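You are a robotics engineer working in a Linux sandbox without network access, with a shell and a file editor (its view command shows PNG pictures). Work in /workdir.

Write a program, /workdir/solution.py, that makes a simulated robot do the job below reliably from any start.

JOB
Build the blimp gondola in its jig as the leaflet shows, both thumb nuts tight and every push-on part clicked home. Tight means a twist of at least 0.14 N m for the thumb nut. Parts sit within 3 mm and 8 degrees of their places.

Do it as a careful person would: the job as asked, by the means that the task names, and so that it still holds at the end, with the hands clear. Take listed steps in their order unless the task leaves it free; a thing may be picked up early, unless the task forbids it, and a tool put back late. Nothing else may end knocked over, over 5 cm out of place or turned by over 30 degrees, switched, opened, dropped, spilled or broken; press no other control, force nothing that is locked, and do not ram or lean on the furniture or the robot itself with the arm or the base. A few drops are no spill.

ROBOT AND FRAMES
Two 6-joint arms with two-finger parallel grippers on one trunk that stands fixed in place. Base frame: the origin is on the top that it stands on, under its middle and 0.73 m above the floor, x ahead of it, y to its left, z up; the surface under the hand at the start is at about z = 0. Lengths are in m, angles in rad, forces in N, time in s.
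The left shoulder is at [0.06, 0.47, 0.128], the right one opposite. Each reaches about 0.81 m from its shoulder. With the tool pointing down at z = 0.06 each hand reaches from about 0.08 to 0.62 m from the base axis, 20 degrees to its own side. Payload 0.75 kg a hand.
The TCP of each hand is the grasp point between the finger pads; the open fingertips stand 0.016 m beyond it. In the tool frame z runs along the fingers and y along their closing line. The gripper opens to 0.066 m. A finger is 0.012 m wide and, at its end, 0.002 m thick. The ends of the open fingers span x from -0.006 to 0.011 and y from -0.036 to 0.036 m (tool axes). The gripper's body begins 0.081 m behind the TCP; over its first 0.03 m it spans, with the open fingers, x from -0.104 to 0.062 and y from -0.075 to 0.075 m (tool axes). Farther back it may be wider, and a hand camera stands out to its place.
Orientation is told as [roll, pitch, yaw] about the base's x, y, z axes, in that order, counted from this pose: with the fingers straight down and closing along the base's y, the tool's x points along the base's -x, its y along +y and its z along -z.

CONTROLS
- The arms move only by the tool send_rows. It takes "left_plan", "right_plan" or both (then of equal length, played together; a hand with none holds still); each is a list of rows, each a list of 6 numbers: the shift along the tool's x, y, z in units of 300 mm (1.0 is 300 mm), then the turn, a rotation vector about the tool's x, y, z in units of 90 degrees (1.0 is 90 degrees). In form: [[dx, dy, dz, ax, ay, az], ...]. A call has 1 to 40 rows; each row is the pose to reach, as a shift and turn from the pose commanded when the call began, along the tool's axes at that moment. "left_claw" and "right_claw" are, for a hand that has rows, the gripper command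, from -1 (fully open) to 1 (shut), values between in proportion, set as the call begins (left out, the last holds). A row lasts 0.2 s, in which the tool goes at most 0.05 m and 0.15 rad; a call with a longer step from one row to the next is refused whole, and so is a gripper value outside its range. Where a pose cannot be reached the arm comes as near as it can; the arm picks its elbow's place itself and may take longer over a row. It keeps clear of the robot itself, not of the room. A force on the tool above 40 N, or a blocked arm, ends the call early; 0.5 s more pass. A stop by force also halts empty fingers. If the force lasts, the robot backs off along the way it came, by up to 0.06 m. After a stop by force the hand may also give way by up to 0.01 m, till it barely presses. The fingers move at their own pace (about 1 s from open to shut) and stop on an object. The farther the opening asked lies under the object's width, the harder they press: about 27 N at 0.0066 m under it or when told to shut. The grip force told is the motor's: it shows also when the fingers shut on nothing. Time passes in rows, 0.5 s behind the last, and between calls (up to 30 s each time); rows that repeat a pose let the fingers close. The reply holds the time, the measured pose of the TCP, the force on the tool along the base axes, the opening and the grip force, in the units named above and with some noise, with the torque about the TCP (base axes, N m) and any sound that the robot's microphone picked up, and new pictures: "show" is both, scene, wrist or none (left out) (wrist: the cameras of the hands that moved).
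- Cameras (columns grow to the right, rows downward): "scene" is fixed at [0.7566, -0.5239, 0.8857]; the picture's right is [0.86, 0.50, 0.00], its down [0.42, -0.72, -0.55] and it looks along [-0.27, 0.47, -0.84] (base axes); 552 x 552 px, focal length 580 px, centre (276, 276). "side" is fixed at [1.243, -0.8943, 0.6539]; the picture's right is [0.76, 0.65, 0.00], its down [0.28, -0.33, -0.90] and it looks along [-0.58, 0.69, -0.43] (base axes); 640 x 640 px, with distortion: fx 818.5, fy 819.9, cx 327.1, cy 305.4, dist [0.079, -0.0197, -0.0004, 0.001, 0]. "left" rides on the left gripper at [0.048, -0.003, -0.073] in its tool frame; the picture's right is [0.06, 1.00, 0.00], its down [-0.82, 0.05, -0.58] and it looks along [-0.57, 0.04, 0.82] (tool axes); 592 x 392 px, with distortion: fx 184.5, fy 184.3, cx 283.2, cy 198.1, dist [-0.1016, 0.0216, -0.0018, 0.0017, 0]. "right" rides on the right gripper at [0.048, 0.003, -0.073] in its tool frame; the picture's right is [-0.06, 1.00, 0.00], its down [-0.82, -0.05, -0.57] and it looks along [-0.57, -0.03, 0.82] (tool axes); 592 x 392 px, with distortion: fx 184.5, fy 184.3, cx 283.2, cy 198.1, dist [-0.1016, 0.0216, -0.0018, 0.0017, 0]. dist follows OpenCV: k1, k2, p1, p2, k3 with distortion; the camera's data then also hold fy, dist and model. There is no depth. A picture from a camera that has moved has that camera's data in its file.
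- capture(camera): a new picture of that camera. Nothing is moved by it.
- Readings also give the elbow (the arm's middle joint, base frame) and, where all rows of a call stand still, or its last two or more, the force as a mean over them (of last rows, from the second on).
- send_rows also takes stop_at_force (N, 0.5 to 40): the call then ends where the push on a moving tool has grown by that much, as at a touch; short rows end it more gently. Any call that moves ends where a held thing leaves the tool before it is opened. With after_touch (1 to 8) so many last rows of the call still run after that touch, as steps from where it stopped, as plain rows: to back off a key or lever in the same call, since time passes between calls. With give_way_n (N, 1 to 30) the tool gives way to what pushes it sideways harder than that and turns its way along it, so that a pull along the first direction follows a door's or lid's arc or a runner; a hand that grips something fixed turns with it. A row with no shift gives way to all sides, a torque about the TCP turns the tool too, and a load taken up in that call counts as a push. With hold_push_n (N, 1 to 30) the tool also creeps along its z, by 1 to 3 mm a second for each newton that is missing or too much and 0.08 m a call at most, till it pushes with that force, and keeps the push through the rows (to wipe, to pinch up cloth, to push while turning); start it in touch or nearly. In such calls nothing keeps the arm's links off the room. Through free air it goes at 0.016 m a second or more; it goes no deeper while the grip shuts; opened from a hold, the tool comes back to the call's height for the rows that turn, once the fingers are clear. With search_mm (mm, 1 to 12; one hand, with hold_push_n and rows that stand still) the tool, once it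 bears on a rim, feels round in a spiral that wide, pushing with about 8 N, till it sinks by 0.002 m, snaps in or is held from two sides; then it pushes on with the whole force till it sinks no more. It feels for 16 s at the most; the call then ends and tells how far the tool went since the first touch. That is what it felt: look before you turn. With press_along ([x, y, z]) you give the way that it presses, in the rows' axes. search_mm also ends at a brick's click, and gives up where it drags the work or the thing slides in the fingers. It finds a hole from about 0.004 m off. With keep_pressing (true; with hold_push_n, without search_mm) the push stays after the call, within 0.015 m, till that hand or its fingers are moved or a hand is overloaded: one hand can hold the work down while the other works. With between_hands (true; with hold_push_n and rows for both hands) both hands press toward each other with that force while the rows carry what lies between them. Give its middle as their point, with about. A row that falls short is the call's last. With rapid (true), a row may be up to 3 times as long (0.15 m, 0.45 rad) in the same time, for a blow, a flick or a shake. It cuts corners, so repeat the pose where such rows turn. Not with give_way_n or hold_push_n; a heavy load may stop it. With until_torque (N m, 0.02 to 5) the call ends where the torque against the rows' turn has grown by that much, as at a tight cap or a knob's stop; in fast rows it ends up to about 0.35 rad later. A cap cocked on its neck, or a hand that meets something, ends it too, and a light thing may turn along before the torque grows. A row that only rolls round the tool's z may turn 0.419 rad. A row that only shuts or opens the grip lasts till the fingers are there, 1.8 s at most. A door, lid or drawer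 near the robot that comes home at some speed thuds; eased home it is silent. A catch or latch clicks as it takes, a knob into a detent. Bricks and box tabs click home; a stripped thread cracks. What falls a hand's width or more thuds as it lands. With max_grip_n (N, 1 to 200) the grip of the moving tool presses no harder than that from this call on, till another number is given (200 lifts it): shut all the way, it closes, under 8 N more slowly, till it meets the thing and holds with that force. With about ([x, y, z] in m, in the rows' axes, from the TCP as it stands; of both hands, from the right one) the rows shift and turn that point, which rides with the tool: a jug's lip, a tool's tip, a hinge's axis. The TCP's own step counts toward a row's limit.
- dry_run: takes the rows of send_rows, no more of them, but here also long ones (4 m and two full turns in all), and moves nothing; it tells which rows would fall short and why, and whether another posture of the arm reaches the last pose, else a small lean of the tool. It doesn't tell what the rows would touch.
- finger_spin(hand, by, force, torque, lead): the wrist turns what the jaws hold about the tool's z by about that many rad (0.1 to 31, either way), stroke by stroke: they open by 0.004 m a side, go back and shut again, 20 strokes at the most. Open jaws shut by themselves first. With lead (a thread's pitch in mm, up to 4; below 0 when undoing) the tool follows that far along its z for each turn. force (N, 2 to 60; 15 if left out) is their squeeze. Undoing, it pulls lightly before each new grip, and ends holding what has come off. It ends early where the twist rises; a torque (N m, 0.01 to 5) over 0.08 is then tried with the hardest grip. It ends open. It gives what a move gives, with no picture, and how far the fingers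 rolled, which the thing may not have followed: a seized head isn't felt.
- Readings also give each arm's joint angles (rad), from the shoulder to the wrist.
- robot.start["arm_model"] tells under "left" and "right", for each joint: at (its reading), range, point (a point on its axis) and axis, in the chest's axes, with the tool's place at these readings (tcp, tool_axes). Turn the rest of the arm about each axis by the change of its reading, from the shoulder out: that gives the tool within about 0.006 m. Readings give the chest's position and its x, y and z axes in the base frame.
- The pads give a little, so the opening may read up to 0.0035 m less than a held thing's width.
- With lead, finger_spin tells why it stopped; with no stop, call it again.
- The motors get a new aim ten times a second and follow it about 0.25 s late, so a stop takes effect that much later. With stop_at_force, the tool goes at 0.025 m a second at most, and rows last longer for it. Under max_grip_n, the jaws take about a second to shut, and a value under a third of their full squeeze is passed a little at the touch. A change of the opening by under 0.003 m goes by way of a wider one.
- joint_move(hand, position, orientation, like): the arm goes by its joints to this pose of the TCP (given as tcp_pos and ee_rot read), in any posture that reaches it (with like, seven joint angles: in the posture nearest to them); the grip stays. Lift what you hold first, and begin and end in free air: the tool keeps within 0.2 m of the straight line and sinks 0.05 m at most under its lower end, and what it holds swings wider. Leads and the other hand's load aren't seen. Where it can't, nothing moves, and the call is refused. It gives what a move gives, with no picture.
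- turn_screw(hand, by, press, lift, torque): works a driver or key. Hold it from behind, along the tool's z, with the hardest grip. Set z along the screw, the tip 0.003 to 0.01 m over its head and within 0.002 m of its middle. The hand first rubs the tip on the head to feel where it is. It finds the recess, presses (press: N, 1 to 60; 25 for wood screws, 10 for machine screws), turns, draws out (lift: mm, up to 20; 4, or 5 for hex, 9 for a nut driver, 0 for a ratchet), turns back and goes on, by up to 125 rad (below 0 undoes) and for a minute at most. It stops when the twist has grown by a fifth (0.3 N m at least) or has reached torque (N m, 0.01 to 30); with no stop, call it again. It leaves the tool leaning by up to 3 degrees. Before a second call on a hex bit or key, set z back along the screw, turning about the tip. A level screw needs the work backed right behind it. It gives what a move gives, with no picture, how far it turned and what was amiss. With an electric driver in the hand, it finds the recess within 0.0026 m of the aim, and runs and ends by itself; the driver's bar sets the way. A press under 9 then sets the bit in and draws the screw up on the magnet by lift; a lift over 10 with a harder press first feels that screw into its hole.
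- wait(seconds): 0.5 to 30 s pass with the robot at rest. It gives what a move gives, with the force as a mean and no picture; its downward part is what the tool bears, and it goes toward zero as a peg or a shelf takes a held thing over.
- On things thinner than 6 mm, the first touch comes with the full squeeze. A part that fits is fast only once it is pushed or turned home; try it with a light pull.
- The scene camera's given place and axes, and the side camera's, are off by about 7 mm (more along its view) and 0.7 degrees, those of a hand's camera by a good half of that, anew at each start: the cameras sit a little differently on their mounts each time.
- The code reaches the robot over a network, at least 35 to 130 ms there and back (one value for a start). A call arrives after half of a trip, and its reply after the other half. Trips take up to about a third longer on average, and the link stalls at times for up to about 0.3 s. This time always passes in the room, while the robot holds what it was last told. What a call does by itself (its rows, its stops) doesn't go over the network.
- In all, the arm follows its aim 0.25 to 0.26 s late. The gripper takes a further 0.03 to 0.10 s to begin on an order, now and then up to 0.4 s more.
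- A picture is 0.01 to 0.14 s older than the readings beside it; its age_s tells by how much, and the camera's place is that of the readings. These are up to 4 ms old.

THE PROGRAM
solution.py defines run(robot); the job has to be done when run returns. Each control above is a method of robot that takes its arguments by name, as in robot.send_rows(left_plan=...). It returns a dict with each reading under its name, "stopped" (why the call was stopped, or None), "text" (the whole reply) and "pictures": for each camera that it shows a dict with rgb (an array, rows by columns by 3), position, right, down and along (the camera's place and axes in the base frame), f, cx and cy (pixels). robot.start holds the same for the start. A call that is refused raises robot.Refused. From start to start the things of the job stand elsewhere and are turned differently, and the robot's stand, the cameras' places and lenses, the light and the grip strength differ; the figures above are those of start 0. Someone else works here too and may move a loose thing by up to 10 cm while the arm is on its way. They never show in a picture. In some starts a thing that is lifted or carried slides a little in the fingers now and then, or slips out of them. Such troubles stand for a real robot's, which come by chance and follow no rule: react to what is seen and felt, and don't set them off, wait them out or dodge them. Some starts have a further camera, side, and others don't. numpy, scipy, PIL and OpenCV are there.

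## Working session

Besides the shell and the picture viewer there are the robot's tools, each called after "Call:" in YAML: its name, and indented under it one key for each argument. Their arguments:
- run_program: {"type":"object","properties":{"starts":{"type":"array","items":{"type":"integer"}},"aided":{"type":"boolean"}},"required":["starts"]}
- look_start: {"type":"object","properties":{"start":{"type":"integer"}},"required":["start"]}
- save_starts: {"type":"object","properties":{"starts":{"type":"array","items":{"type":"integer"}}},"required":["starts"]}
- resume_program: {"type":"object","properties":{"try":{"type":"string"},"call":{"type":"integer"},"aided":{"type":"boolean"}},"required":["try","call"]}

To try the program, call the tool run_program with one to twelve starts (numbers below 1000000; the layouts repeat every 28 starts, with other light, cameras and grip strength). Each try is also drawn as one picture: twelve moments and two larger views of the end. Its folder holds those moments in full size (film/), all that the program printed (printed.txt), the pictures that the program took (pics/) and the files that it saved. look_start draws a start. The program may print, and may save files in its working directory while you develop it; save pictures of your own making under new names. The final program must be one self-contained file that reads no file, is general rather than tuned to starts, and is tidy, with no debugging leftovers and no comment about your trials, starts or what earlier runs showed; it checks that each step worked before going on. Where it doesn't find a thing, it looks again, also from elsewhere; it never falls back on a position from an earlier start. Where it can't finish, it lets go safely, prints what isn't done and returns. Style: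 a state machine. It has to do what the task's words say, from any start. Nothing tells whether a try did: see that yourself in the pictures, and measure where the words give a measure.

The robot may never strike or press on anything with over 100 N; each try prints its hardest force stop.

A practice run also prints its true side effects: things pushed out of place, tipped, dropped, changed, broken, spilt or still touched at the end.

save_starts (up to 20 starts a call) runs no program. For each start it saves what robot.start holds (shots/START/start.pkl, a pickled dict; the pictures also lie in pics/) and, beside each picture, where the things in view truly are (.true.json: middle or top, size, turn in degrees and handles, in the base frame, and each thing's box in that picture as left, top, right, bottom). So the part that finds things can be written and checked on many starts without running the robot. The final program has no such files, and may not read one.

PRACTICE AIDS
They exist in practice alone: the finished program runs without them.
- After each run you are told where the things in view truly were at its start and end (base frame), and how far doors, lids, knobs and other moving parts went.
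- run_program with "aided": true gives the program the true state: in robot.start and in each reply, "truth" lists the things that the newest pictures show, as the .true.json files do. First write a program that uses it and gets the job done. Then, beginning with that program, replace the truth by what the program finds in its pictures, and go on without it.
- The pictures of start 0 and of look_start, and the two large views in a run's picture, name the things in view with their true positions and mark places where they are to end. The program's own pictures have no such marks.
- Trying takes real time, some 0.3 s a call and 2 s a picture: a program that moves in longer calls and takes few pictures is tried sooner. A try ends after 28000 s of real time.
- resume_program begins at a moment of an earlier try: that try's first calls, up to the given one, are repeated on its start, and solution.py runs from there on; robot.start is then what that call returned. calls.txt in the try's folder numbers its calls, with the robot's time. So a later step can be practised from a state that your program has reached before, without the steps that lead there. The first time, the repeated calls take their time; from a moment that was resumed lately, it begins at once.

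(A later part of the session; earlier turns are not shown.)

```bash
cd /workdir/src; cat g_world.py h_space.py
```

```text
OFFSETS, FLEX, BASE, WANDER, MOUNT = slice(0, 6), slice(6, 9), slice(9, 15), slice(15, 21), slice(21, 27)
ARM_DOUBT = np.r_[0.012, 0.015, 0.015, 0.035, 0.035, 0.04, 0.01, 0.015, 0.03, [0.004] * 3, 0.005, 0.005, 0.003,
                  [0.0015] * 3, [0.0004] * 3, [0.005] * 3, [0.003] * 3]
SCENE_DOUBT = np.r_[[0.012] * 3, [0.01] * 3]
# What one picture may show amiss: a small twist of a thing, and an outline that is swollen by part of a pixel.
MODEL_DOUBT = np.r_[[0.001] * 3, [0.00012] * 3, 0.4]


def base_shift(hand, errors):
    return nudged(frame(None, SHOULDERS[hand]), errors[BASE]) @ frame(None, -SHOULDERS[hand])


def corrected(hand, joints, read, errors):
    """Where a tool truly is that reads like this."""
    elbow, wrist, tool = links(hand, joints)
    out = np.array([np.cos(joints[0]), np.sin(joints[0]), 0])
    levers = np.array([wrist - SHOULDERS[hand], wrist - elbow, tool[:3, 3] - wrist]) @ out
    bent = joints + errors[OFFSETS]
    bent[[1, 2, 4]] += errors[FLEX] * levers
    return nudged(base_shift(hand, errors) @ forward(hand, bent) @ inverse(tool) @ read, errors[WANDER])


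def carried(offset):
    """Turns a twist about one point into the same motion about a point this far from it."""
    matrix = np.eye(6)
    matrix[3:, :3] = np.cross(offset, np.eye(3))
    return matrix


def settle(view, edges, rows, places, rates, camera, pivot, doubt, twist):
    """Lets a guessed twist of one thing settle on the edges near by: its merit, the twist, and what the edges tell."""
    prior = np.linalg.inv(doubt)
    for reach in (3.0, 2.0):
        start = twist
        pixels = view.project(camera, places + np.cross(start[:3], places - pivot) + start[3:])
        offsets, quality = find_edges(view, edges, pixels, reach, rows)
        for scale in (reach / 2, 0.7):
            weights = quality / (1 + ((offsets - rates @ (twist - start)) / scale) ** 2) ** 2
            weighted = rates.T * weights * min(1.0, 60 / len(rows))
            twist = np.linalg.solve(prior + weighted @ rates, weighted @ (offsets + rates @ start))
    return weights.mean() - 0.004 * twist @ prior @ twist, twist, weighted @ rates


class Thing:
    """A thing on the table, in the gondola or in a hand; in a hand its pose counts from the tool."""

    def __init__(self, kind, pose=None):
        self.kind, self.shape = kind, SHAPES[kind]
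        self.pose, self.hand = pose, None


class World:
    """A Kalman filter over the errors of arms and cameras and the poses of all things, fed by edges in pictures."""

    def __init__(self, start):
        self.reading = start
        self.errors = {"left": np.zeros(27), "right": np.zeros(27), "scene": np.zeros(6)}
        self.slots = {"left": slice(0, 27), "right": slice(27, 54), "scene": slice(54, 60)}
        self.covariance = np.diag(np.r_[ARM_DOUBT, ARM_DOUBT, SCENE_DOUBT] ** 2)
        self.things, self.leaflet = [], None
        self.mounts = {hand: inverse(tool_in(start, hand)) @ View(start["pictures"][hand]).told for hand in HANDS}

    def note(self, reply):
        """Takes in new readings; the small error that no model explains is forgotten as an arm moves on."""
        for hand in HANDS:
            kept = np.exp(-np.linalg.norm(joints_in(reply, hand) - joints_in(self.reading, hand)))
            rows = np.arange(len(self.covariance))[self.slots[hand]][WANDER]
            self.errors[hand][WANDER] *= kept
            self.covariance[rows] *= kept
            self.covariance[:, rows] *= kept
            self.covariance[rows, rows] += (1 - kept ** 2) * ARM_DOUBT[WANDER] ** 2
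        self.reading = reply

    def put(self, thing, pose, doubt, hand=None, link=np.zeros((6, 0))):
        """Gives a thing a new pose; the link tells how it moves with the other entries of the filter."""
        if thing not in self.slots:
            self.slots[thing] = slice(len(self.covariance), len(self.covariance) + 6)
            self.covariance = np.pad(self.covariance, (0, 6))
        if thing not in self.things:
            self.things.append(thing)
        slot, link = self.slots[thing], np.pad(link, ((0, 0), (0, len(self.covariance) - link.shape[1])))
        shared = link @ self.covariance
        self.covariance[slot], self.covariance[:, slot] = shared, shared.T
        self.covariance[slot, slot] = shared @ link.T + doubt
        thing.pose, thing.hand = pose, hand

    def put_on(self, thing, pose, doubt, base):
        link = np.zeros((6, len(self.covariance)))
        link[:, self.slots[base]] = carried(pose[:3, 3] - base.pose[:3, 3])
        self.put(thing, pose, doubt, link=link)

    def forget(self, thing):
        slot = self.slots.pop(thing)
        self.things.remove(thing)
        self.covariance = np.delete(np.delete(self.covariance, slot, 0), slot, 1)
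        self.slots = {key: rows if rows.start < slot.start else slice(rows.start - 6, rows.stop - 6)
                      for key, rows in self.slots.items()}

    def at(self, reading):
        """The world as it is known now, with the arms as they stood at an earlier reading."""
        earlier = copy.copy(self)
        earlier.reading = reading
        return earlier

    def spot(self, thing, pose, source, view):
        """Puts a thing on the table where a camera saw it, so that it shares that camera's error."""
        camera, of_camera = self.sensitivity(source, lambda change: self.camera(source, view, change))
        sight, turns = pose[:3, 3] - camera[:3, 3], period(thing.kind) > 0
        level = np.diag([0.0, 0, turns, 1, 1, 1])
        level[3:, 5] -= sight / sight[2]
        self.put(thing, pose, flat_doubt(0.003, 0.06 * turns), link=level @ carried(sight) @ of_camera)

    def loosen(self, things, doubt):
        """Allows for these things having moved as one, about the origin of the first."""
        link = np.zeros((len(self.covariance), 6))
        for thing in things:
            link[self.slots[thing]] = carried(thing.pose[:3, 3] - things[0].pose[:3, 3])
        self.covariance += link @ doubt @ link.T

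    def belief(self):
        return copy.deepcopy(self.errors), self.covariance.copy(), [thing.pose for thing in self.things]

    def believe(self, belief):
        self.errors, self.covariance = copy.deepcopy(belief[0]), belief[1].copy()
        for thing, pose in zip(self.things, belief[2]):
            thing.pose = pose

    def tool(self, hand, change=0.0):
        return corrected(hand, joints_in(self.reading, hand), tool_in(self.reading, hand), self.errors[hand] + change)

    def camera(self, source, view, change=0.0):
        errors = self.errors[source] + change
        if source == "scene":
            return nudged(view.told, errors)
        return self.tool(source, change) @ nudged(self.mounts[source], errors[MOUNT])

    def where(self, thing):
        return thing.pose if thing.hand is None else self.tool(thing.hand) @ thing.pose

    def joints_for(self, hand, poses):
        """The joint readings at which the tool truly has these poses."""
        return solve(hand, inverse(base_shift(hand, self.errors[hand])) @ poses) - self.errors[hand][OFFSETS]

    def screens(self, source):
        """What else hides things from a camera: the leaflet and a hand's own fingers."""
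        bodies = [] if self.leaflet is None else [(SHAPES["leaflet"], self.leaflet)]
        if source in HANDS:
            tool, half = self.tool(source), self.reading[source + "_grip_width"] / 2
            bodies += [(shape, tool @ frame(None, (0, side * half, 0))) for shape, side in zip(FINGERS, SIDES)]
        return bodies

    def bodies(self, source, without=None):
        return [(thing.shape, self.where(thing)) for thing in self.things if thing is not without] + self.screens(source)

    def sensitivity(self, source, pose_at):
        """How a pose turns and shifts with each entry of the filter."""
        matrix, steps = np.zeros((6, len(self.covariance))), np.eye(len(self.errors[source])) * 1e-5
        pose = pose_at(0.0)
        matrix[:, self.slots[source]] = np.transpose([twist_between(pose, pose_at(step)) for step in steps]) / 1e-5
        return pose, matrix

    def relations(self, source, view):
        """For each thing, how it seems to move before the camera with each entry of the filter."""
        camera, of_camera = self.sensitivity(source, lambda change: self.camera(source, view, change))
        matrices = []
        for thing in self.things:
            origin = self.where(thing)[:3, 3]
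            matrix = -carried(origin - camera[:3, 3]) @ of_camera
            if thing.hand is None:
                matrix[:, self.slots[thing]] += np.eye(6)
            else:
                tool, of_tool = self.sensitivity(thing.hand, lambda change: self.tool(thing.hand, change))
                matrix += carried(origin - tool[:3, 3]) @ of_tool
                matrix[:, self.slots[thing]] += np.kron(np.eye(2), tool[:3, :3])
            matrices.append(matrix)
        return matrices

    def advance(self, change):
        for source in self.errors:
            self.errors[source] += change[self.slots[source]]
        for thing in self.things:
            thing.pose = nudged(thing.pose, change[self.slots[thing]])

    def edges(self, source, view):
        """The expected edges, their places, and how far each moves across itself with a twist of its thing."""
        camera, bodies = self.camera(source, view), self.bodies(source)
        edges = Edges(view, camera, bodies, range(len(self.things)), spacing=3.0 if source == "scene" else 4.0)
        poses = np.array([pose for _, pose in bodies])
        points = edges.places(poses)
        across = np.einsum("nij,nj->ni", view.slopes(camera, points)[1], edges.across)
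        return edges, points, np.c_[np.cross(points - poses[edges.body, :3, 3], across), across]

    def align(self, source, view, relations):
        """Searches widely for each thing whose place in the picture is unsure, the largest first."""
        camera, (edges, points, rates) = self.camera(source, view), self.edges(source, view)
        change, covariance = np.zeros(len(self.covariance)), self.covariance
        counts = np.bincount(edges.body[edges.clear], minlength=len(self.things))
        for index in np.argsort(-counts)[:np.count_nonzero(counts >= 8)]:
            rows, relation = np.flatnonzero(edges.body == index), relations[index]
            rows = rows[::1 + len(rows) // 400]
            doubt, pose = relation @ covariance @ relation.T, self.where(self.things[index])
            if np.einsum("ni,ij,nj->", rates[rows], doubt, rates[rows]) > 0.5 * len(rows):
                moved, clear = nudged(pose, relation @ change), edges.clear[rows]
                places, pivot = apply(moved @ inverse(pose), points[rows]), moved[:3, 3]
                guesses = [np.zeros(6)] + [best_twist(view, edges, rows[clear], places[clear], camera, pivot, wide * doubt, 500)[0]
                                           for wide in (1.0, 4.0)]
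                score, twist, information = max((settle(view, edges, rows, places, rates[rows], camera, pivot, doubt, guess)
                                                 for guess in guesses), key=lambda fit: fit[0])
                if score > 0.15:
                    gain = covariance @ relation.T @ np.linalg.inv(np.eye(6) + information @ doubt)
                    change = change + gain @ (information + np.linalg.inv(doubt)) @ twist
                    covariance = covariance - gain @ information @ relation @ covariance
        return change

    def observe(self, source, view, suspects=()):
        """Takes in a picture; where a group of suspects fits it badly, tries whether it has moved further than expected."""
        def merit(scores, things):
            return np.mean([scores[thing] for thing in things if thing in scores] or [0.0])

        before = self.belief()
        scores = self.correct(source, view)
        for things, doubt in suspects:
            if merit(scores, things) < 0.33 and any(thing in scores for thing in things):
                plain = self.belief()
                self.believe(before)
                self.loosen(things, doubt)
                loose, other = self.belief(), self.correct(source, view)
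                if merit(other, things) > 1.2 * merit(scores, things) + 0.08:
                    trace("moved more", things[0].kind, merit(scores, things), merit(other, things))
                    before, scores = loose, other
                else:
                    self.believe(plain)
        return scores

    def correct(self, source, view):
        """Corrects everything by one picture and tells how well each thing in it agrees with its expected edges."""
        relations = self.relations(source, view)
        total = self.align(source, view, relations)
        self.advance(total)
        unity, scores = np.eye(len(total)), {}
        for reach in (3.0, 2.0):
            edges, _, rates = self.edges(source, view)
            if not len(edges):
                return {}
            offsets, quality = find_edges(view, edges, edges.pixels, reach)
            groups = {index: np.flatnonzero(edges.body == index) for index in np.unique(edges.body)}
            step, swells, slopes = np.zeros(len(total)), np.zeros(len(self.things)), np.c_[rates, edges.swell]
            for scale in (reach / 2, reach / 3, 0.6):
                information, pull, scores, support = np.zeros_like(unity), np.zeros(len(total)), {}, {}
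                for index, rows in groups.items():
                    thing, relation, clear = self.things[index], relations[index], edges.clear[rows]
                    rest = offsets[rows] - rates[rows] @ (relation @ step)
                    weights = quality[rows] / (1 + ((rest - swells[index] * edges.swell[rows]) / scale) ** 2) ** 2
                    support[thing] = weights.sum(), len(rows)
                    if clear.sum() >= 8:
                        scores[thing] = weights[clear].mean()
                    if scores.get(thing, weights.mean() * 2) > 0.15:
                        weighted = slopes[rows].T * weights / 0.5 ** 2
                        weighted = np.linalg.solve(np.eye(7) + weighted @ slopes[rows] * MODEL_DOUBT ** 2, weighted)
                        swells[index] = MODEL_DOUBT[6] ** 2 * weighted[6] @ rest
                        information += relation.T @ (weighted[:6] @ rates[rows]) @ relation
                        pull += relation.T @ (weighted[:6] @ offsets[rows])
                system = unity + self.covariance @ information
                step = np.linalg.solve(system, self.covariance @ pull - total)
            self.advance(step)
            total += step
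        covariance = np.linalg.solve(system, self.covariance)
        self.covariance = (covariance + covariance.T) / 2
        self.support = support  # dev
        return scores
MAP_ORIGIN, MAP_SIZE = np.array([-0.02, -0.62]), (1280, 880)
MARGINS = (1.5, 4, 7, 11, 16)
LINK_GAPS = (0.006, 0.014, 0.024)
# Balls that fill the links: 0 for the upper arm or 1 for the forearm, then x, y, z and radius.
LINK_BALLS = np.array([(link, x, side * y, z, radius) for side in SIDES for link, x, y, z, radius in
                       [(0, 0, 10, z, 15) for z in range(100, 281, 20)] + [(0, x, 20, 300, 22) for x in (0, 25, 50)]
                       + [(1, 0, np.interp(z, (50, 120), (28, 12)), z, np.interp(z, (50, 120), (22, 15))) for z in range(0, 200, 20)]
                       + [(1, 0, 15, z, 25) for z in range(210, 301, 22)]]) * [1, MM, MM, MM, MM]
HEADROOM = np.array([0.001, 0.003, 0.006])


def hand_points(opening):
    """Points on the hand in the tool's axes, and for each a grade of how much room it needs."""
    rows = []
    for z, back, front, inner, outer in ((16, -3, 8, 0, 2), (9, -5, 10, 0.6, 4), (1, -8, 12, 1.2, 8), (-8, -11, 15, 2, 12),
                                         (-18, -15, 19, 3, 17), (-30, -22, 26, 4, 23), (-44, -29, 30, 5, 27)):
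        rows += [(x, side * (opening / MM / 2 + y), z, int(z < 0)) for side in SIDES for y in (inner, outer)
                 for x in np.linspace(back, front, 3 if z > 0 else 4)]
    rows += [(x, y, z, 2) for x, z in ((-22, -60), (0, -60), (22, -60)) for y in range(-80, 81, 16)]
    rows += [(x, y, z, 2) for x, z in ((40, -72), (62, -72), (62, -95)) for y in (-10, 0, 10)]
    rows += [(x, y, z, 2) for x, z in ((-50, -85), (-80, -82), (-107, -88), (-112, -130)) for y in (-24, -8, 8, 24)]
    rows += [(x, y, z, 2) for x in (-35, 35) for y in (-45, 0, 45) for z in (-100, -140, -190)]
    rows = np.array(rows)
    return rows[:, :3] * MM, rows[:, 3].astype(int)


def arm_points(hand, joints):
    """The middles of the balls that fill upper arm and forearm, for many postures at once."""
    link, x, y, z, _ = LINK_BALLS.T
    swing, upper = joints[:, :1], joints[:, 1:2]
    angle = upper + link * joints[:, 2:3]
    out = np.cos(angle) * x + np.sin(angle) * z + link * (np.cos(upper) * UPPER_ARM[0] + np.sin(upper) * UPPER_ARM[2])
    up = np.cos(angle) * z - np.sin(angle) * x + link * (np.cos(upper) * UPPER_ARM[2] - np.sin(upper) * UPPER_ARM[0])
    return SHOULDERS[hand] + np.dstack([np.cos(swing) * out - np.sin(swing) * y, np.sin(swing) * out + np.cos(swing) * y, up])


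def map_cells(points):
    return np.round((points[..., :2] - MAP_ORIGIN) / MM).astype(np.int32)


class Space:
    """The height in mm of everything on the table, widened by several margins."""

    def __init__(self, bodies, leaflet, clutter, widest=0.0):
        heights, self.to_sheet = clutter.copy(), inverse(leaflet @ frame(rot_y(-0.452)))
        for back in range(0, 260, 4):
            corners = [(-x * MM, y, 0) for x in (back - 4, back + 4) for y in (-0.217, 0.217)]
            self.draw(heights, apply(leaflet, corners), min(2.07 * back + 8, 280, 620 - 2.3 * back))
        wall = np.clip(widest + 0.075, 0.615, 0.655)
        for near, far, top in ((wall, 1.0, 900), (-0.51, -1.0, 260)):
            self.draw(heights, np.array(list(itertools.product((0.2, 1.0), (near, far)))), top)
        for shape, pose in bodies:
            for solid in shape.solids:
                corners = apply(pose, solid.corners)
                self.draw(heights, corners, corners[:, 2].max() / MM, [apply(pose, cut.corners) for cut in solid.cuts])
        self.heights, layers, done = heights, [], 0
        for margin in MARGINS:
            heights = grown(heights, int(margin) - done)
            layers.append(heights)
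            done = int(margin)
        self.layers = np.array(layers)

    @staticmethod
    def draw(heights, corners, top, cuts=()):
        cells = np.clip(map_cells(corners), 0, np.array(MAP_SIZE[::-1]) - 1)
        x, y, width, height = cv2.boundingRect(cells)
        patch = np.zeros((height, width), np.int16)
        cv2.fillConvexPoly(patch, cv2.convexHull(cells - [x, y]).astype(np.int32), round(top))
        for cut in cuts:
            cv2.fillConvexPoly(patch, cv2.convexHull(map_cells(cut) - [x, y]).astype(np.int32), round(cut[:, 2].min() / MM))
        np.maximum(heights[y:y + height, x:x + width], patch, out=heights[y:y + height, x:x + width])

    def room(self, points, grades):
        """For each set of points 0 if it touches something, up to 3 if it has room to spare."""
        cells = np.clip(map_cells(points), 0, np.array(MAP_SIZE[::-1]) - 1)
        lowest = (points[..., 2] - HEADROOM[grades]) / MM
        return sum((lowest > self.layers[grades + spare, cells[..., 1], cells[..., 0]]).all(-1) for spare in range(3))

    def room_for(self, hand, joints, tools, points, grades):
        """The same for an arm in many postures, with these points riding on its tool."""
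        arm = apply(self.to_sheet, arm_points(hand, joints))
        gap = (np.linalg.norm(arm - np.clip(arm, [0, -0.212, 0], [0, 0.212, 0.302]), axis=2) - LINK_BALLS[:, 4]).min(1)
        riding = np.einsum("nij,pj->npi", tools[:, :3, :3], points) + tools[:, None, :3, 3]
        return np.minimum(self.room(riding, grades), np.digitize(gap, LINK_GAPS))
```

```bash
cd /workdir/src; cat i_planning.py j_arm.py
```

```text
PAD = np.array([0.0023, 0.0, 0.012])
TIP_CORNERS = np.array([(-0.003, 0, 0.016), (0.008, 0, 0.016)])
LEANS = np.radians([-36, -29, -22, -15, -8, 0, 8, 15, 22, 29, 36, 43, 50, 56, 62])
FULL_OPENING = 0.066
HOVER = 0.04
REGRASP_COST = 3.0

# Where the pads take a part, in mm and degrees; a hold that doesn't fit is good only for moving it on the table.
Hold = collections.namedtuple("Hold", "x y z heading width cost fits", defaults=(0.0, True))
HOLDS = {
    "hull": [Hold(x, 0, 10, 0, 56, abs(x + 3) / 15) for x in (-33, -18, -3, 12, 27)]
            + [Hold(18, 0, 38, a, 5, 2.5) for a in range(0, 180, 20)],
    "battery": [Hold(x, 0, 13, 0, 34, abs(x) / 10) for x in (-22, -12, 0, 12, 22)] + [Hold(0, 0, 8, 90, 62, 4, False)],
    "slug": [Hold(0, 0, 20, 0, 14)],
    "spacer": [Hold(0, 0, 6, 0, 14), Hold(0, 0, 9, 0, 14, 0.5), Hold(-2, 0, 9, 0, 14, 2, False)],
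    "boom": [Hold(0, s * y, 3, 90, 12, y / 40, y > 40) for s in SIDES for y in (5, 20, 48, 70)]
            + [Hold(0, s * 100, 14, a, 8, 2 + abs(a) / 15, False) for s in SIDES for a in (-30, -15, 0, 15, 30)],
    "board": [Hold(x, 0, 2, 0, 50, abs(x) / 10) for x in (-15, 0, 15)] + [Hold(0, 0, 4, 90, 32, 2)],
    "nut": [Hold(0, 0, 3, 0, 22), Hold(0, 0, 5, 0, 22, 0.2), Hold(-3, 0, 6, 0, 22, 2, False)],
    "fin": [Hold(-3, 0, 6, 0, 6), Hold(-6, 0, 16, 0, 6, 1), Hold(-10, 0, 26, 0, 6, 2.5)],
    "camera": [Hold(0, 0, 10, 0, 24), Hold(2, 0, 16, 0, 24, 0.5), Hold(6, 0, 16, 0, 24, 1.2), Hold(6, 0, 19, 0, 24, 2.5),
               Hold(3, 0, 15, 90, 26, 2), Hold(3, 0, 18, 90, 26, 3)],
    "gyro": [Hold(0, 0, 10, 0, 26), Hold(0, 0, 10, 90, 16, 0.5)],
    "green pod": [Hold(0, 0, 4, 0, 24), Hold(0, 0, 17, 0, 18, 1)],
    "duct": [Hold(0, 0, 10, 0, 58), Hold(0, 0, 16, 0, 58, 0.7)],
    "black propeller": [Hold(0, 0, 9, a, 14, abs(a - 90) / 90) for a in range(0, 180, 15)],
}
HOLDS.update({"radio": HOLDS["gyro"], "red pod": HOLDS["green pod"], "orange propeller": HOLDS["black propeller"]})
Move = collections.namedtuple("Move", "hand grasp source target final")


class Grasp:
    """A pose of the tool in a part's axes, leaning about the closing line, with its lowest tip at the hold's height."""

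    def __init__(self, hold, flipped, lean):
        rotation = aimed(np.zeros(3), np.radians(hold.heading) + flipped * np.pi, lean)[:3, :3]
        position = np.array([hold.x, hold.y, hold.z]) * MM
        position -= np.r_[(rotation @ PAD)[:2], (TIP_CORNERS @ rotation[2]).min()]
        self.tool, self.hold, self.lean, self.width = frame(rotation, position), hold, lean, hold.width * MM
        self.opening, self.release = min(self.width + 0.013, FULL_OPENING), self.width + 0.008
        self.cost = hold.cost + (lean / 0.55) ** 2 + 0.5 * (lean < 0)


def grasps_of(kind):
    """All grasps in which a part stays clear of the gripper's body."""
    def clear(grasp):
        x, _, z = apply(inverse(grasp.tool), SHAPES[kind].points).T
        return ((z > np.where(np.abs(x) < 0.027, -0.055, -0.067)) | (x > 0.068)).all()

    flips = (0, 1) if period(kind) > np.pi else (0,)
    return list(filter(clear, (Grasp(hold, flipped, lean) for hold in HOLDS[kind] for flipped in flips for lean in LEANS)))


def equivalents(spacing):
    """The turns about the vertical that leave a part as good as it was."""
    return np.array([flat(0, 0, yaw) for yaw in np.arange(0, 2 * np.pi - 0.01, spacing or np.pi / 12)])


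def tool_costs(world, space, hand, tools, opening):
    """How awkward each of many tool poses is; infinite where the arm can't hold it or come down to it."""
    poses = tools.reshape(-1, 4, 4)
    joints, higher = world.joints_for(hand, poses), world.joints_for(hand, frame(None, UP * HOVER) @ poses)
    costs = np.full(len(joints), np.inf)
    rows = np.flatnonzero(within_limits(joints) & within_limits(higher) & (np.abs(joints - higher).max(1) < 0.6))
    for some in np.array_split(rows, 1 + len(rows) // 1000) if len(rows) else ():
        q, room = joints[some], space.room_for(hand, joints[some], poses[some], *hand_points(opening))
        strain = (np.maximum(0.8 - q[:, 2], 0) / 0.3) ** 2 + (np.maximum(0.6 - q[:, 4], 0) / 0.3) ** 2
        costs[some] = np.array([np.inf, 2.5, 0.6, 0.0])[room] + strain + 0.3 * q[:, 3] ** 2 + 0.02 * q[:, 5] ** 2
    return costs.reshape(tools.shape[:-2])


class Options:
    """What each hand and grasp costs on a part at each of some poses, turned as suits that grasp best."""

    def __init__(self, world, space, kind, grasps, poses, final=False):
        self.turned = np.asarray(poses)[:, None] @ equivalents(period(kind))
        costs = np.array([tool_costs(world, space, hand, self.turned @ grasp.tool, grasp.release if final else grasp.opening)
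                          for hand in HANDS for grasp in grasps])
        self.costs, self.turns = costs.min(-1).T, costs.argmin(-1).T

    def pose(self, place, choice):
        return self.turned[place, self.turns[place, choice]]


def resting_places(space, thing, mat):
    """Poses on the free mat at which a part can be put down, in random order, and a cost for the tight ones."""
    free = cv2.distanceTransform(np.uint8((space.heights == 0) & mat), cv2.DIST_L2, 3) * MM
    outline = thing.shape.points[::1 + len(thing.shape.points) // 150]
    spots = np.array(list(itertools.product(np.arange(0.24, 0.65, 0.02), np.arange(-0.4, 0.45, 0.02), [0])))
    places = []
    for yaw in np.arange(0, max(period(thing.kind), 1e-3), np.pi / 12):
        cells = map_cells(spots[:, None] + outline @ rot_z(yaw).T)
        gaps = free[cells[..., 1], cells[..., 0]].min(1)
        places += [(x, y, yaw, max(0.025 - gap, 0) * 100) for (x, y, _), gap in zip(spots, gaps) if gap > 0.01]
    return RANDOM.permutation(places)


def plan_move(world, now, later, thing, goal, mat, shunned):
    """The cost of bringing a part to its goal, by way of the table if need be, and the first move of that plan.

    The part is fetched in the space of now and fitted in the space of later; where they differ, it must rest in between.
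    """
    grasps = grasps_of(thing.kind)
    choices = list(itertools.product(HANDS, grasps))
    own = np.array([grasp.cost + 3 * sum(hand == move.hand and np.abs(grasp.tool - move.grasp.tool).max() < 0.15 for move in shunned)
                    for hand, grasp in choices])
    first, last = Options(world, now, thing.kind, grasps, [thing.pose]), Options(world, later, thing.kind, grasps, [goal], True)
    fetching, fitting = first.costs[0] + own, np.where([grasp.hold.fits for _, grasp in choices], last.costs[0], np.inf)
    if now is not later:
        fitting = np.minimum(fitting, 2 * REGRASP_COST)

    def plan(cost, end, place):
        k = (fetching + (fitting if end is last else end.costs[place])).argmin()
        return cost, Move(*choices[k], first.pose(0, k), end.pose(place, k), end is last)

    best = plan((fetching + fitting).min() if now is later else np.inf, last, 0)
    if best[0] < REGRASP_COST + 1.5 or thing.kind == "fin" or np.isinf(fetching.min() + fitting.min()):
        return best
    places, count = resting_places(later, thing, mat), 200000 // len(grasps) // len(equivalents(period(thing.kind)))
    for batch in np.array_split(places, 1 + len(places) // count) if len(places) else ():
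        between = Options(world, later, thing.kind, grasps, [flat(x, y, yaw) for x, y, yaw, _ in batch])
        costs, toll = between.costs, REGRASP_COST + batch[:, 3]
        there, onward = (costs + fetching).min(1) + toll, (costs + fitting + own).min(1)
        via = (costs + own + (onward + toll)[:, None]).min(0)
        totals = there + np.minimum(onward, (costs + via).min(1))
        best = min(best, plan(totals.min(), between, totals.argmin()), key=lambda option: option[0])
        if np.isfinite(best[0]):
            break
    return best


def plan_strokes(world, space, nut):
    """The hand, the grasp and the turns about the stud with which a nut is best screwed down."""
    yaws, plans = np.radians(np.arange(360, -360, -12)), []
    turned = nut @ np.array([flat(0, 0, yaw) for yaw in yaws])
    for hand, grasp in itertools.product(HANDS, grasps_of("nut")):
        costs = tool_costs(world, space, hand, turned @ grasp.tool, grasp.opening)
        for count in (19, 15, 12, 9, 6, 4):
            worst = np.lib.stride_tricks.sliding_window_view(costs, count).max(1)
            plans.append((worst.min() + grasp.cost + 22 / count, hand, grasp, yaws[worst.argmin():][:count]))
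    return min(plans, key=lambda plan: plan[0])


def plan_lookout(world, space, spot, turn):
    """The nearer hand, and joint angles at which its camera looks at a spot on the table from one side; None if none."""
    hand = min(HANDS, key=lambda side: np.linalg.norm(spot - SHOULDERS[side][:2]))
    heading = np.arctan2(*(spot - SHOULDERS[hand][:2])[::-1]) + turn
    tools = np.array([aimed(np.r_[spot - back * rot_z(heading)[:2, 0], height], heading, lean) for height in (0.11, 0.15)
                      for back, lean in ((0.05, 0.0), (0.04, -0.2), (0.08, 0.3), (0.12, 0.5), (0.17, 0.6))])
    costs = tool_costs(world, space, hand, tools, FULL_OPENING) + 0.1 * np.arange(len(tools))
    return hand, world.joints_for(hand, tools[costs.argmin()]) if costs.min() < 2.5 else None
PARKED = np.array([0.0, -0.45, 1.65, 0.0, 1.6, 0.0])
STIFFNESS = np.array([250.0, 245.0, 310.0, 110.0, 110.0, 110.0])
SAG = np.radians([[0, 0, 0], [2.6, 2.2, 0.9], [0, 1.25, 0.5], [0, 0, 0], [0, 0, 0.8], [0, 0, 0]])
DEAD_BAND = np.radians([0.12, 0.13, 0.1, 0.12, 0.14, 0.13])


def command_for(hand, joints, way=0.0):
    """What soft joints must be told to end at these angles, each coming in the given way (-1 to 1)."""
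    elbow, wrist, tool = links(hand, joints)
    sag = SAG @ np.diff([SHOULDERS[hand], elbow, wrist, tool[:3, 3]], axis=0) @ [np.cos(joints[0]), np.sin(joints[0]), 0]
    return joints - sag + way * (DEAD_BAND + 0.52 * np.abs(sag))


def jacobian(hand, joints):
    tool = forward(hand, joints)
    return np.transpose([twist_between(tool, forward(hand, joints + step)) for step in np.eye(6) * 1e-5]) / 1e-5


class Setback(Exception):
    """Something didn't go as it should, and the step has to be taken up anew."""


class Arm:
    """Moves one arm, and keeps track of the joint angles that it was last told."""

    def __init__(self, robot, world, hand):
        self.robot, self.world, self.hand = robot, world, hand
        self.command, self.anchored, self.trim = command_for(hand, self.joints()), False, np.zeros(3)
        self.heard = ""

    def joints(self):
        return solve(self.hand, tool_in(self.world.reading, self.hand))

    def tool(self):
        return self.world.tool(self.hand)

    def width(self):
        return self.world.reading[self.hand + "_grip_width"]

    def holds(self, width):
        return -0.005 < self.width() - width < 0.003 and self.world.reading[self.hand + "_grasp_force"] > 5

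    def load(self):
        return next((thing for thing in self.world.things if thing.hand == self.hand), None)

    def call(self, control, **arguments):
        reply = getattr(self.robot, control)(**arguments)
        self.world.note(reply)
        self.heard += "".join(line for line in reply["text"].splitlines() if line.startswith("heard"))
        return reply

    def anchor(self):
        """Rows are relative, so after a stop or a push the command is pinned down by an absolute move."""
        self.command = command_for(self.hand, self.joints())
        pose = forward(self.hand, self.command)
        self.call("joint_move", hand=self.hand, position=pose[:3, 3].tolist(),
                  orientation=Rotation.from_matrix(pose[:3, :3] @ TOOL_DOWN).as_euler("xyz").tolist(),
                  like=list(self.world.reading[self.hand + "_joint angles"]))
        self.anchored = True

    def play(self, path, opening=None, **options):
        """Commands these joint angles row by row."""
        if opening is not None:
            options[self.hand + "_claw"] = float(np.clip(1 - 2 * opening / FULL_OPENING, -1, 1))
        while True:
            start, before, rows = inverse(forward(self.hand, self.command)), self.joints(), []
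            for joints in path[:40]:
                twist = twist_between(np.eye(4), start @ forward(self.hand, joints))
                if np.linalg.norm(twist[:3]) > 2.6:
                    break
                rows.append(np.r_[twist[3:] / 0.3, twist[:3] / (np.pi / 2)].tolist())
            self.command, path, was = path[len(rows) - 1], path[len(rows):], self.command
            shown = {} if not path else {"show": "none"}
            reply = self.call("send_rows", **{self.hand + "_plan": rows, **options, **shown})
            if reply["stopped"] or "hold_push_n" in options:
                self.command, self.anchored = was + self.joints() - before, False
            if reply["stopped"] and "hold_push_n" not in options and "until_torque" not in options:
                raise Setback(f"the {self.hand} arm was stopped: {reply['stopped']}")
            if reply["stopped"] or not path:
                return reply

    def riding(self, opening):
        """Points on the hand and on what it holds, with the room that each needs."""
        points, grades = hand_points(opening)
        thing = self.load()
        if thing is not None:
            more = apply(thing.pose, thing.shape.points[::1 + len(thing.shape.points) // 200])
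            points, grades = np.vstack([points, more]), np.r_[grades, np.ones(len(more), int)]
        return points, grades

    def travel(self, space, goal, opening=None, **options):
        """Goes to joint angles by the lowest arch that clears everything."""
        if not self.anchored:
            self.anchor()
        start, (points, grades) = self.joints(), self.riding(opening or self.width())

        def lifted(joints, height):
            while apply(forward(self.hand, joints), points)[:, 2].min() < height and joints[1] > -1.0:
                joints = joints - [0, 0.02, 0, 0, 0, 0]
            return joints

        for height in (0.09, 0.11, 0.13, 0.16, 0.2, 0.25, 0.3, 0.36):
            first, second = lifted(start, height), lifted(goal, height)
            way = np.array(rows_between(self.hand, first, second, 0.008, 0.04))
            lower = way + [0, 0.025, 0, 0, 0, 0]
            tools = np.array([forward(self.hand, joints) for joints in lower])
            if tools[:, 2, 3].min() > height - 0.04 and space.room_for(self.hand, lower, tools, points, grades).min() == 3:
                break
        self.trim = np.zeros(3)
        corners = [self.command, command_for(self.hand, first, np.sign(first - start)), command_for(self.hand, second),
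                   command_for(self.hand, goal, np.sign(goal - second))]
        path = [joints for a, b, step in zip(corners, corners[1:], (0.03, 0.045, 0.025))
                for joints in rows_between(self.hand, a, b, step) + [b]]
        return self.play(path + path[-1:], opening, **options)

    def follow(self, commands, **options):
        path, last = [], self.command
        for joints in commands:
            path, last = path + rows_between(self.hand, last, joints, swing=0.3 if "rapid" in options else 0.135), joints
        return self.play(path, **options)

    def sweep(self, poses, **options):
        """Leads the tool through these poses, one for each row."""
        if not self.anchored:
            self.anchor()
        start, way = self.joints(), self.world.joints_for(self.hand, np.array([self.tool()] + poses))
        recent = way[1:] - way[np.maximum(np.arange(len(poses)) - 3, 0)]
        slopes = jacobian(self.hand, start)
        trim = np.linalg.solve(slopes.T @ slopes + 0.05 ** 2 * np.eye(6), slopes[3:].T @ self.trim)
        commands = [command_for(self.hand, start + joints - way[0], np.clip(change / 0.001, -1, 1)) + trim
                    for joints, change in zip(way[1:], recent)]
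        return self.follow(commands + commands[-1:], **options)

    def glide(self, pose, step=0.008, free=True, **options):
        """Goes straight to a pose of the tool; in free air it learns by how much it misses."""
        if not self.anchored:
            self.anchor()
        here = self.tool()
        twist = twist_between(here, pose)
        count = int(max(np.linalg.norm(twist[3:]) / step, np.linalg.norm(twist[:3]) / 0.05)) + 1
        reply = self.sweep([nudged(here, twist * (k + 1) / count) for k in range(count)], **options)
        if free:
            self.trim += 0.35 * np.clip(pose[:3, 3] - self.tool()[:3, 3], -0.003, 0.003)
        return reply

    def miss(self, pose):
        """How far the tool is from a pose, sideways and in height."""
        offset = pose[:3, 3] - self.tool()[:3, 3]
        return np.hypot(*offset[:2]), abs(offset[2])

    def set_fingers(self, opening, **options):
        return self.play([self.command] * 6, opening, **options)

    def press(self, force, hold=3, **options):
        """Bends the soft joints just so that the tool pushes straight down without tipping."""
        joints = self.joints()
        bend = jacobian(self.hand, joints)[5] * -force / STIFFNESS
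        pushing = command_for(self.hand, joints, np.sign(bend) * 0.4) + bend
        return self.follow(list(np.linspace(self.command, pushing, int(force / 2.5) + 2)[1:]) + [pushing] * hold, **options)

    def relax(self, **options):
        """Takes all push off the tool."""
        if not self.anchored:
            self.anchor()
        resting = command_for(self.hand, self.joints(), [0, 0.5, 0, 0, 0, 0])
        return self.follow(list(np.linspace(self.command, resting, 4)[1:]) + [resting], **options)

    def search(self, force, **options):
        """Feels for the hole whose rim the part bears on."""
        down = -forward(self.hand, self.command)[2, :3]
        return self.play([self.command] * 8, hold_push_n=force, press_along=down.tolist(), search_mm=4, **options)
```

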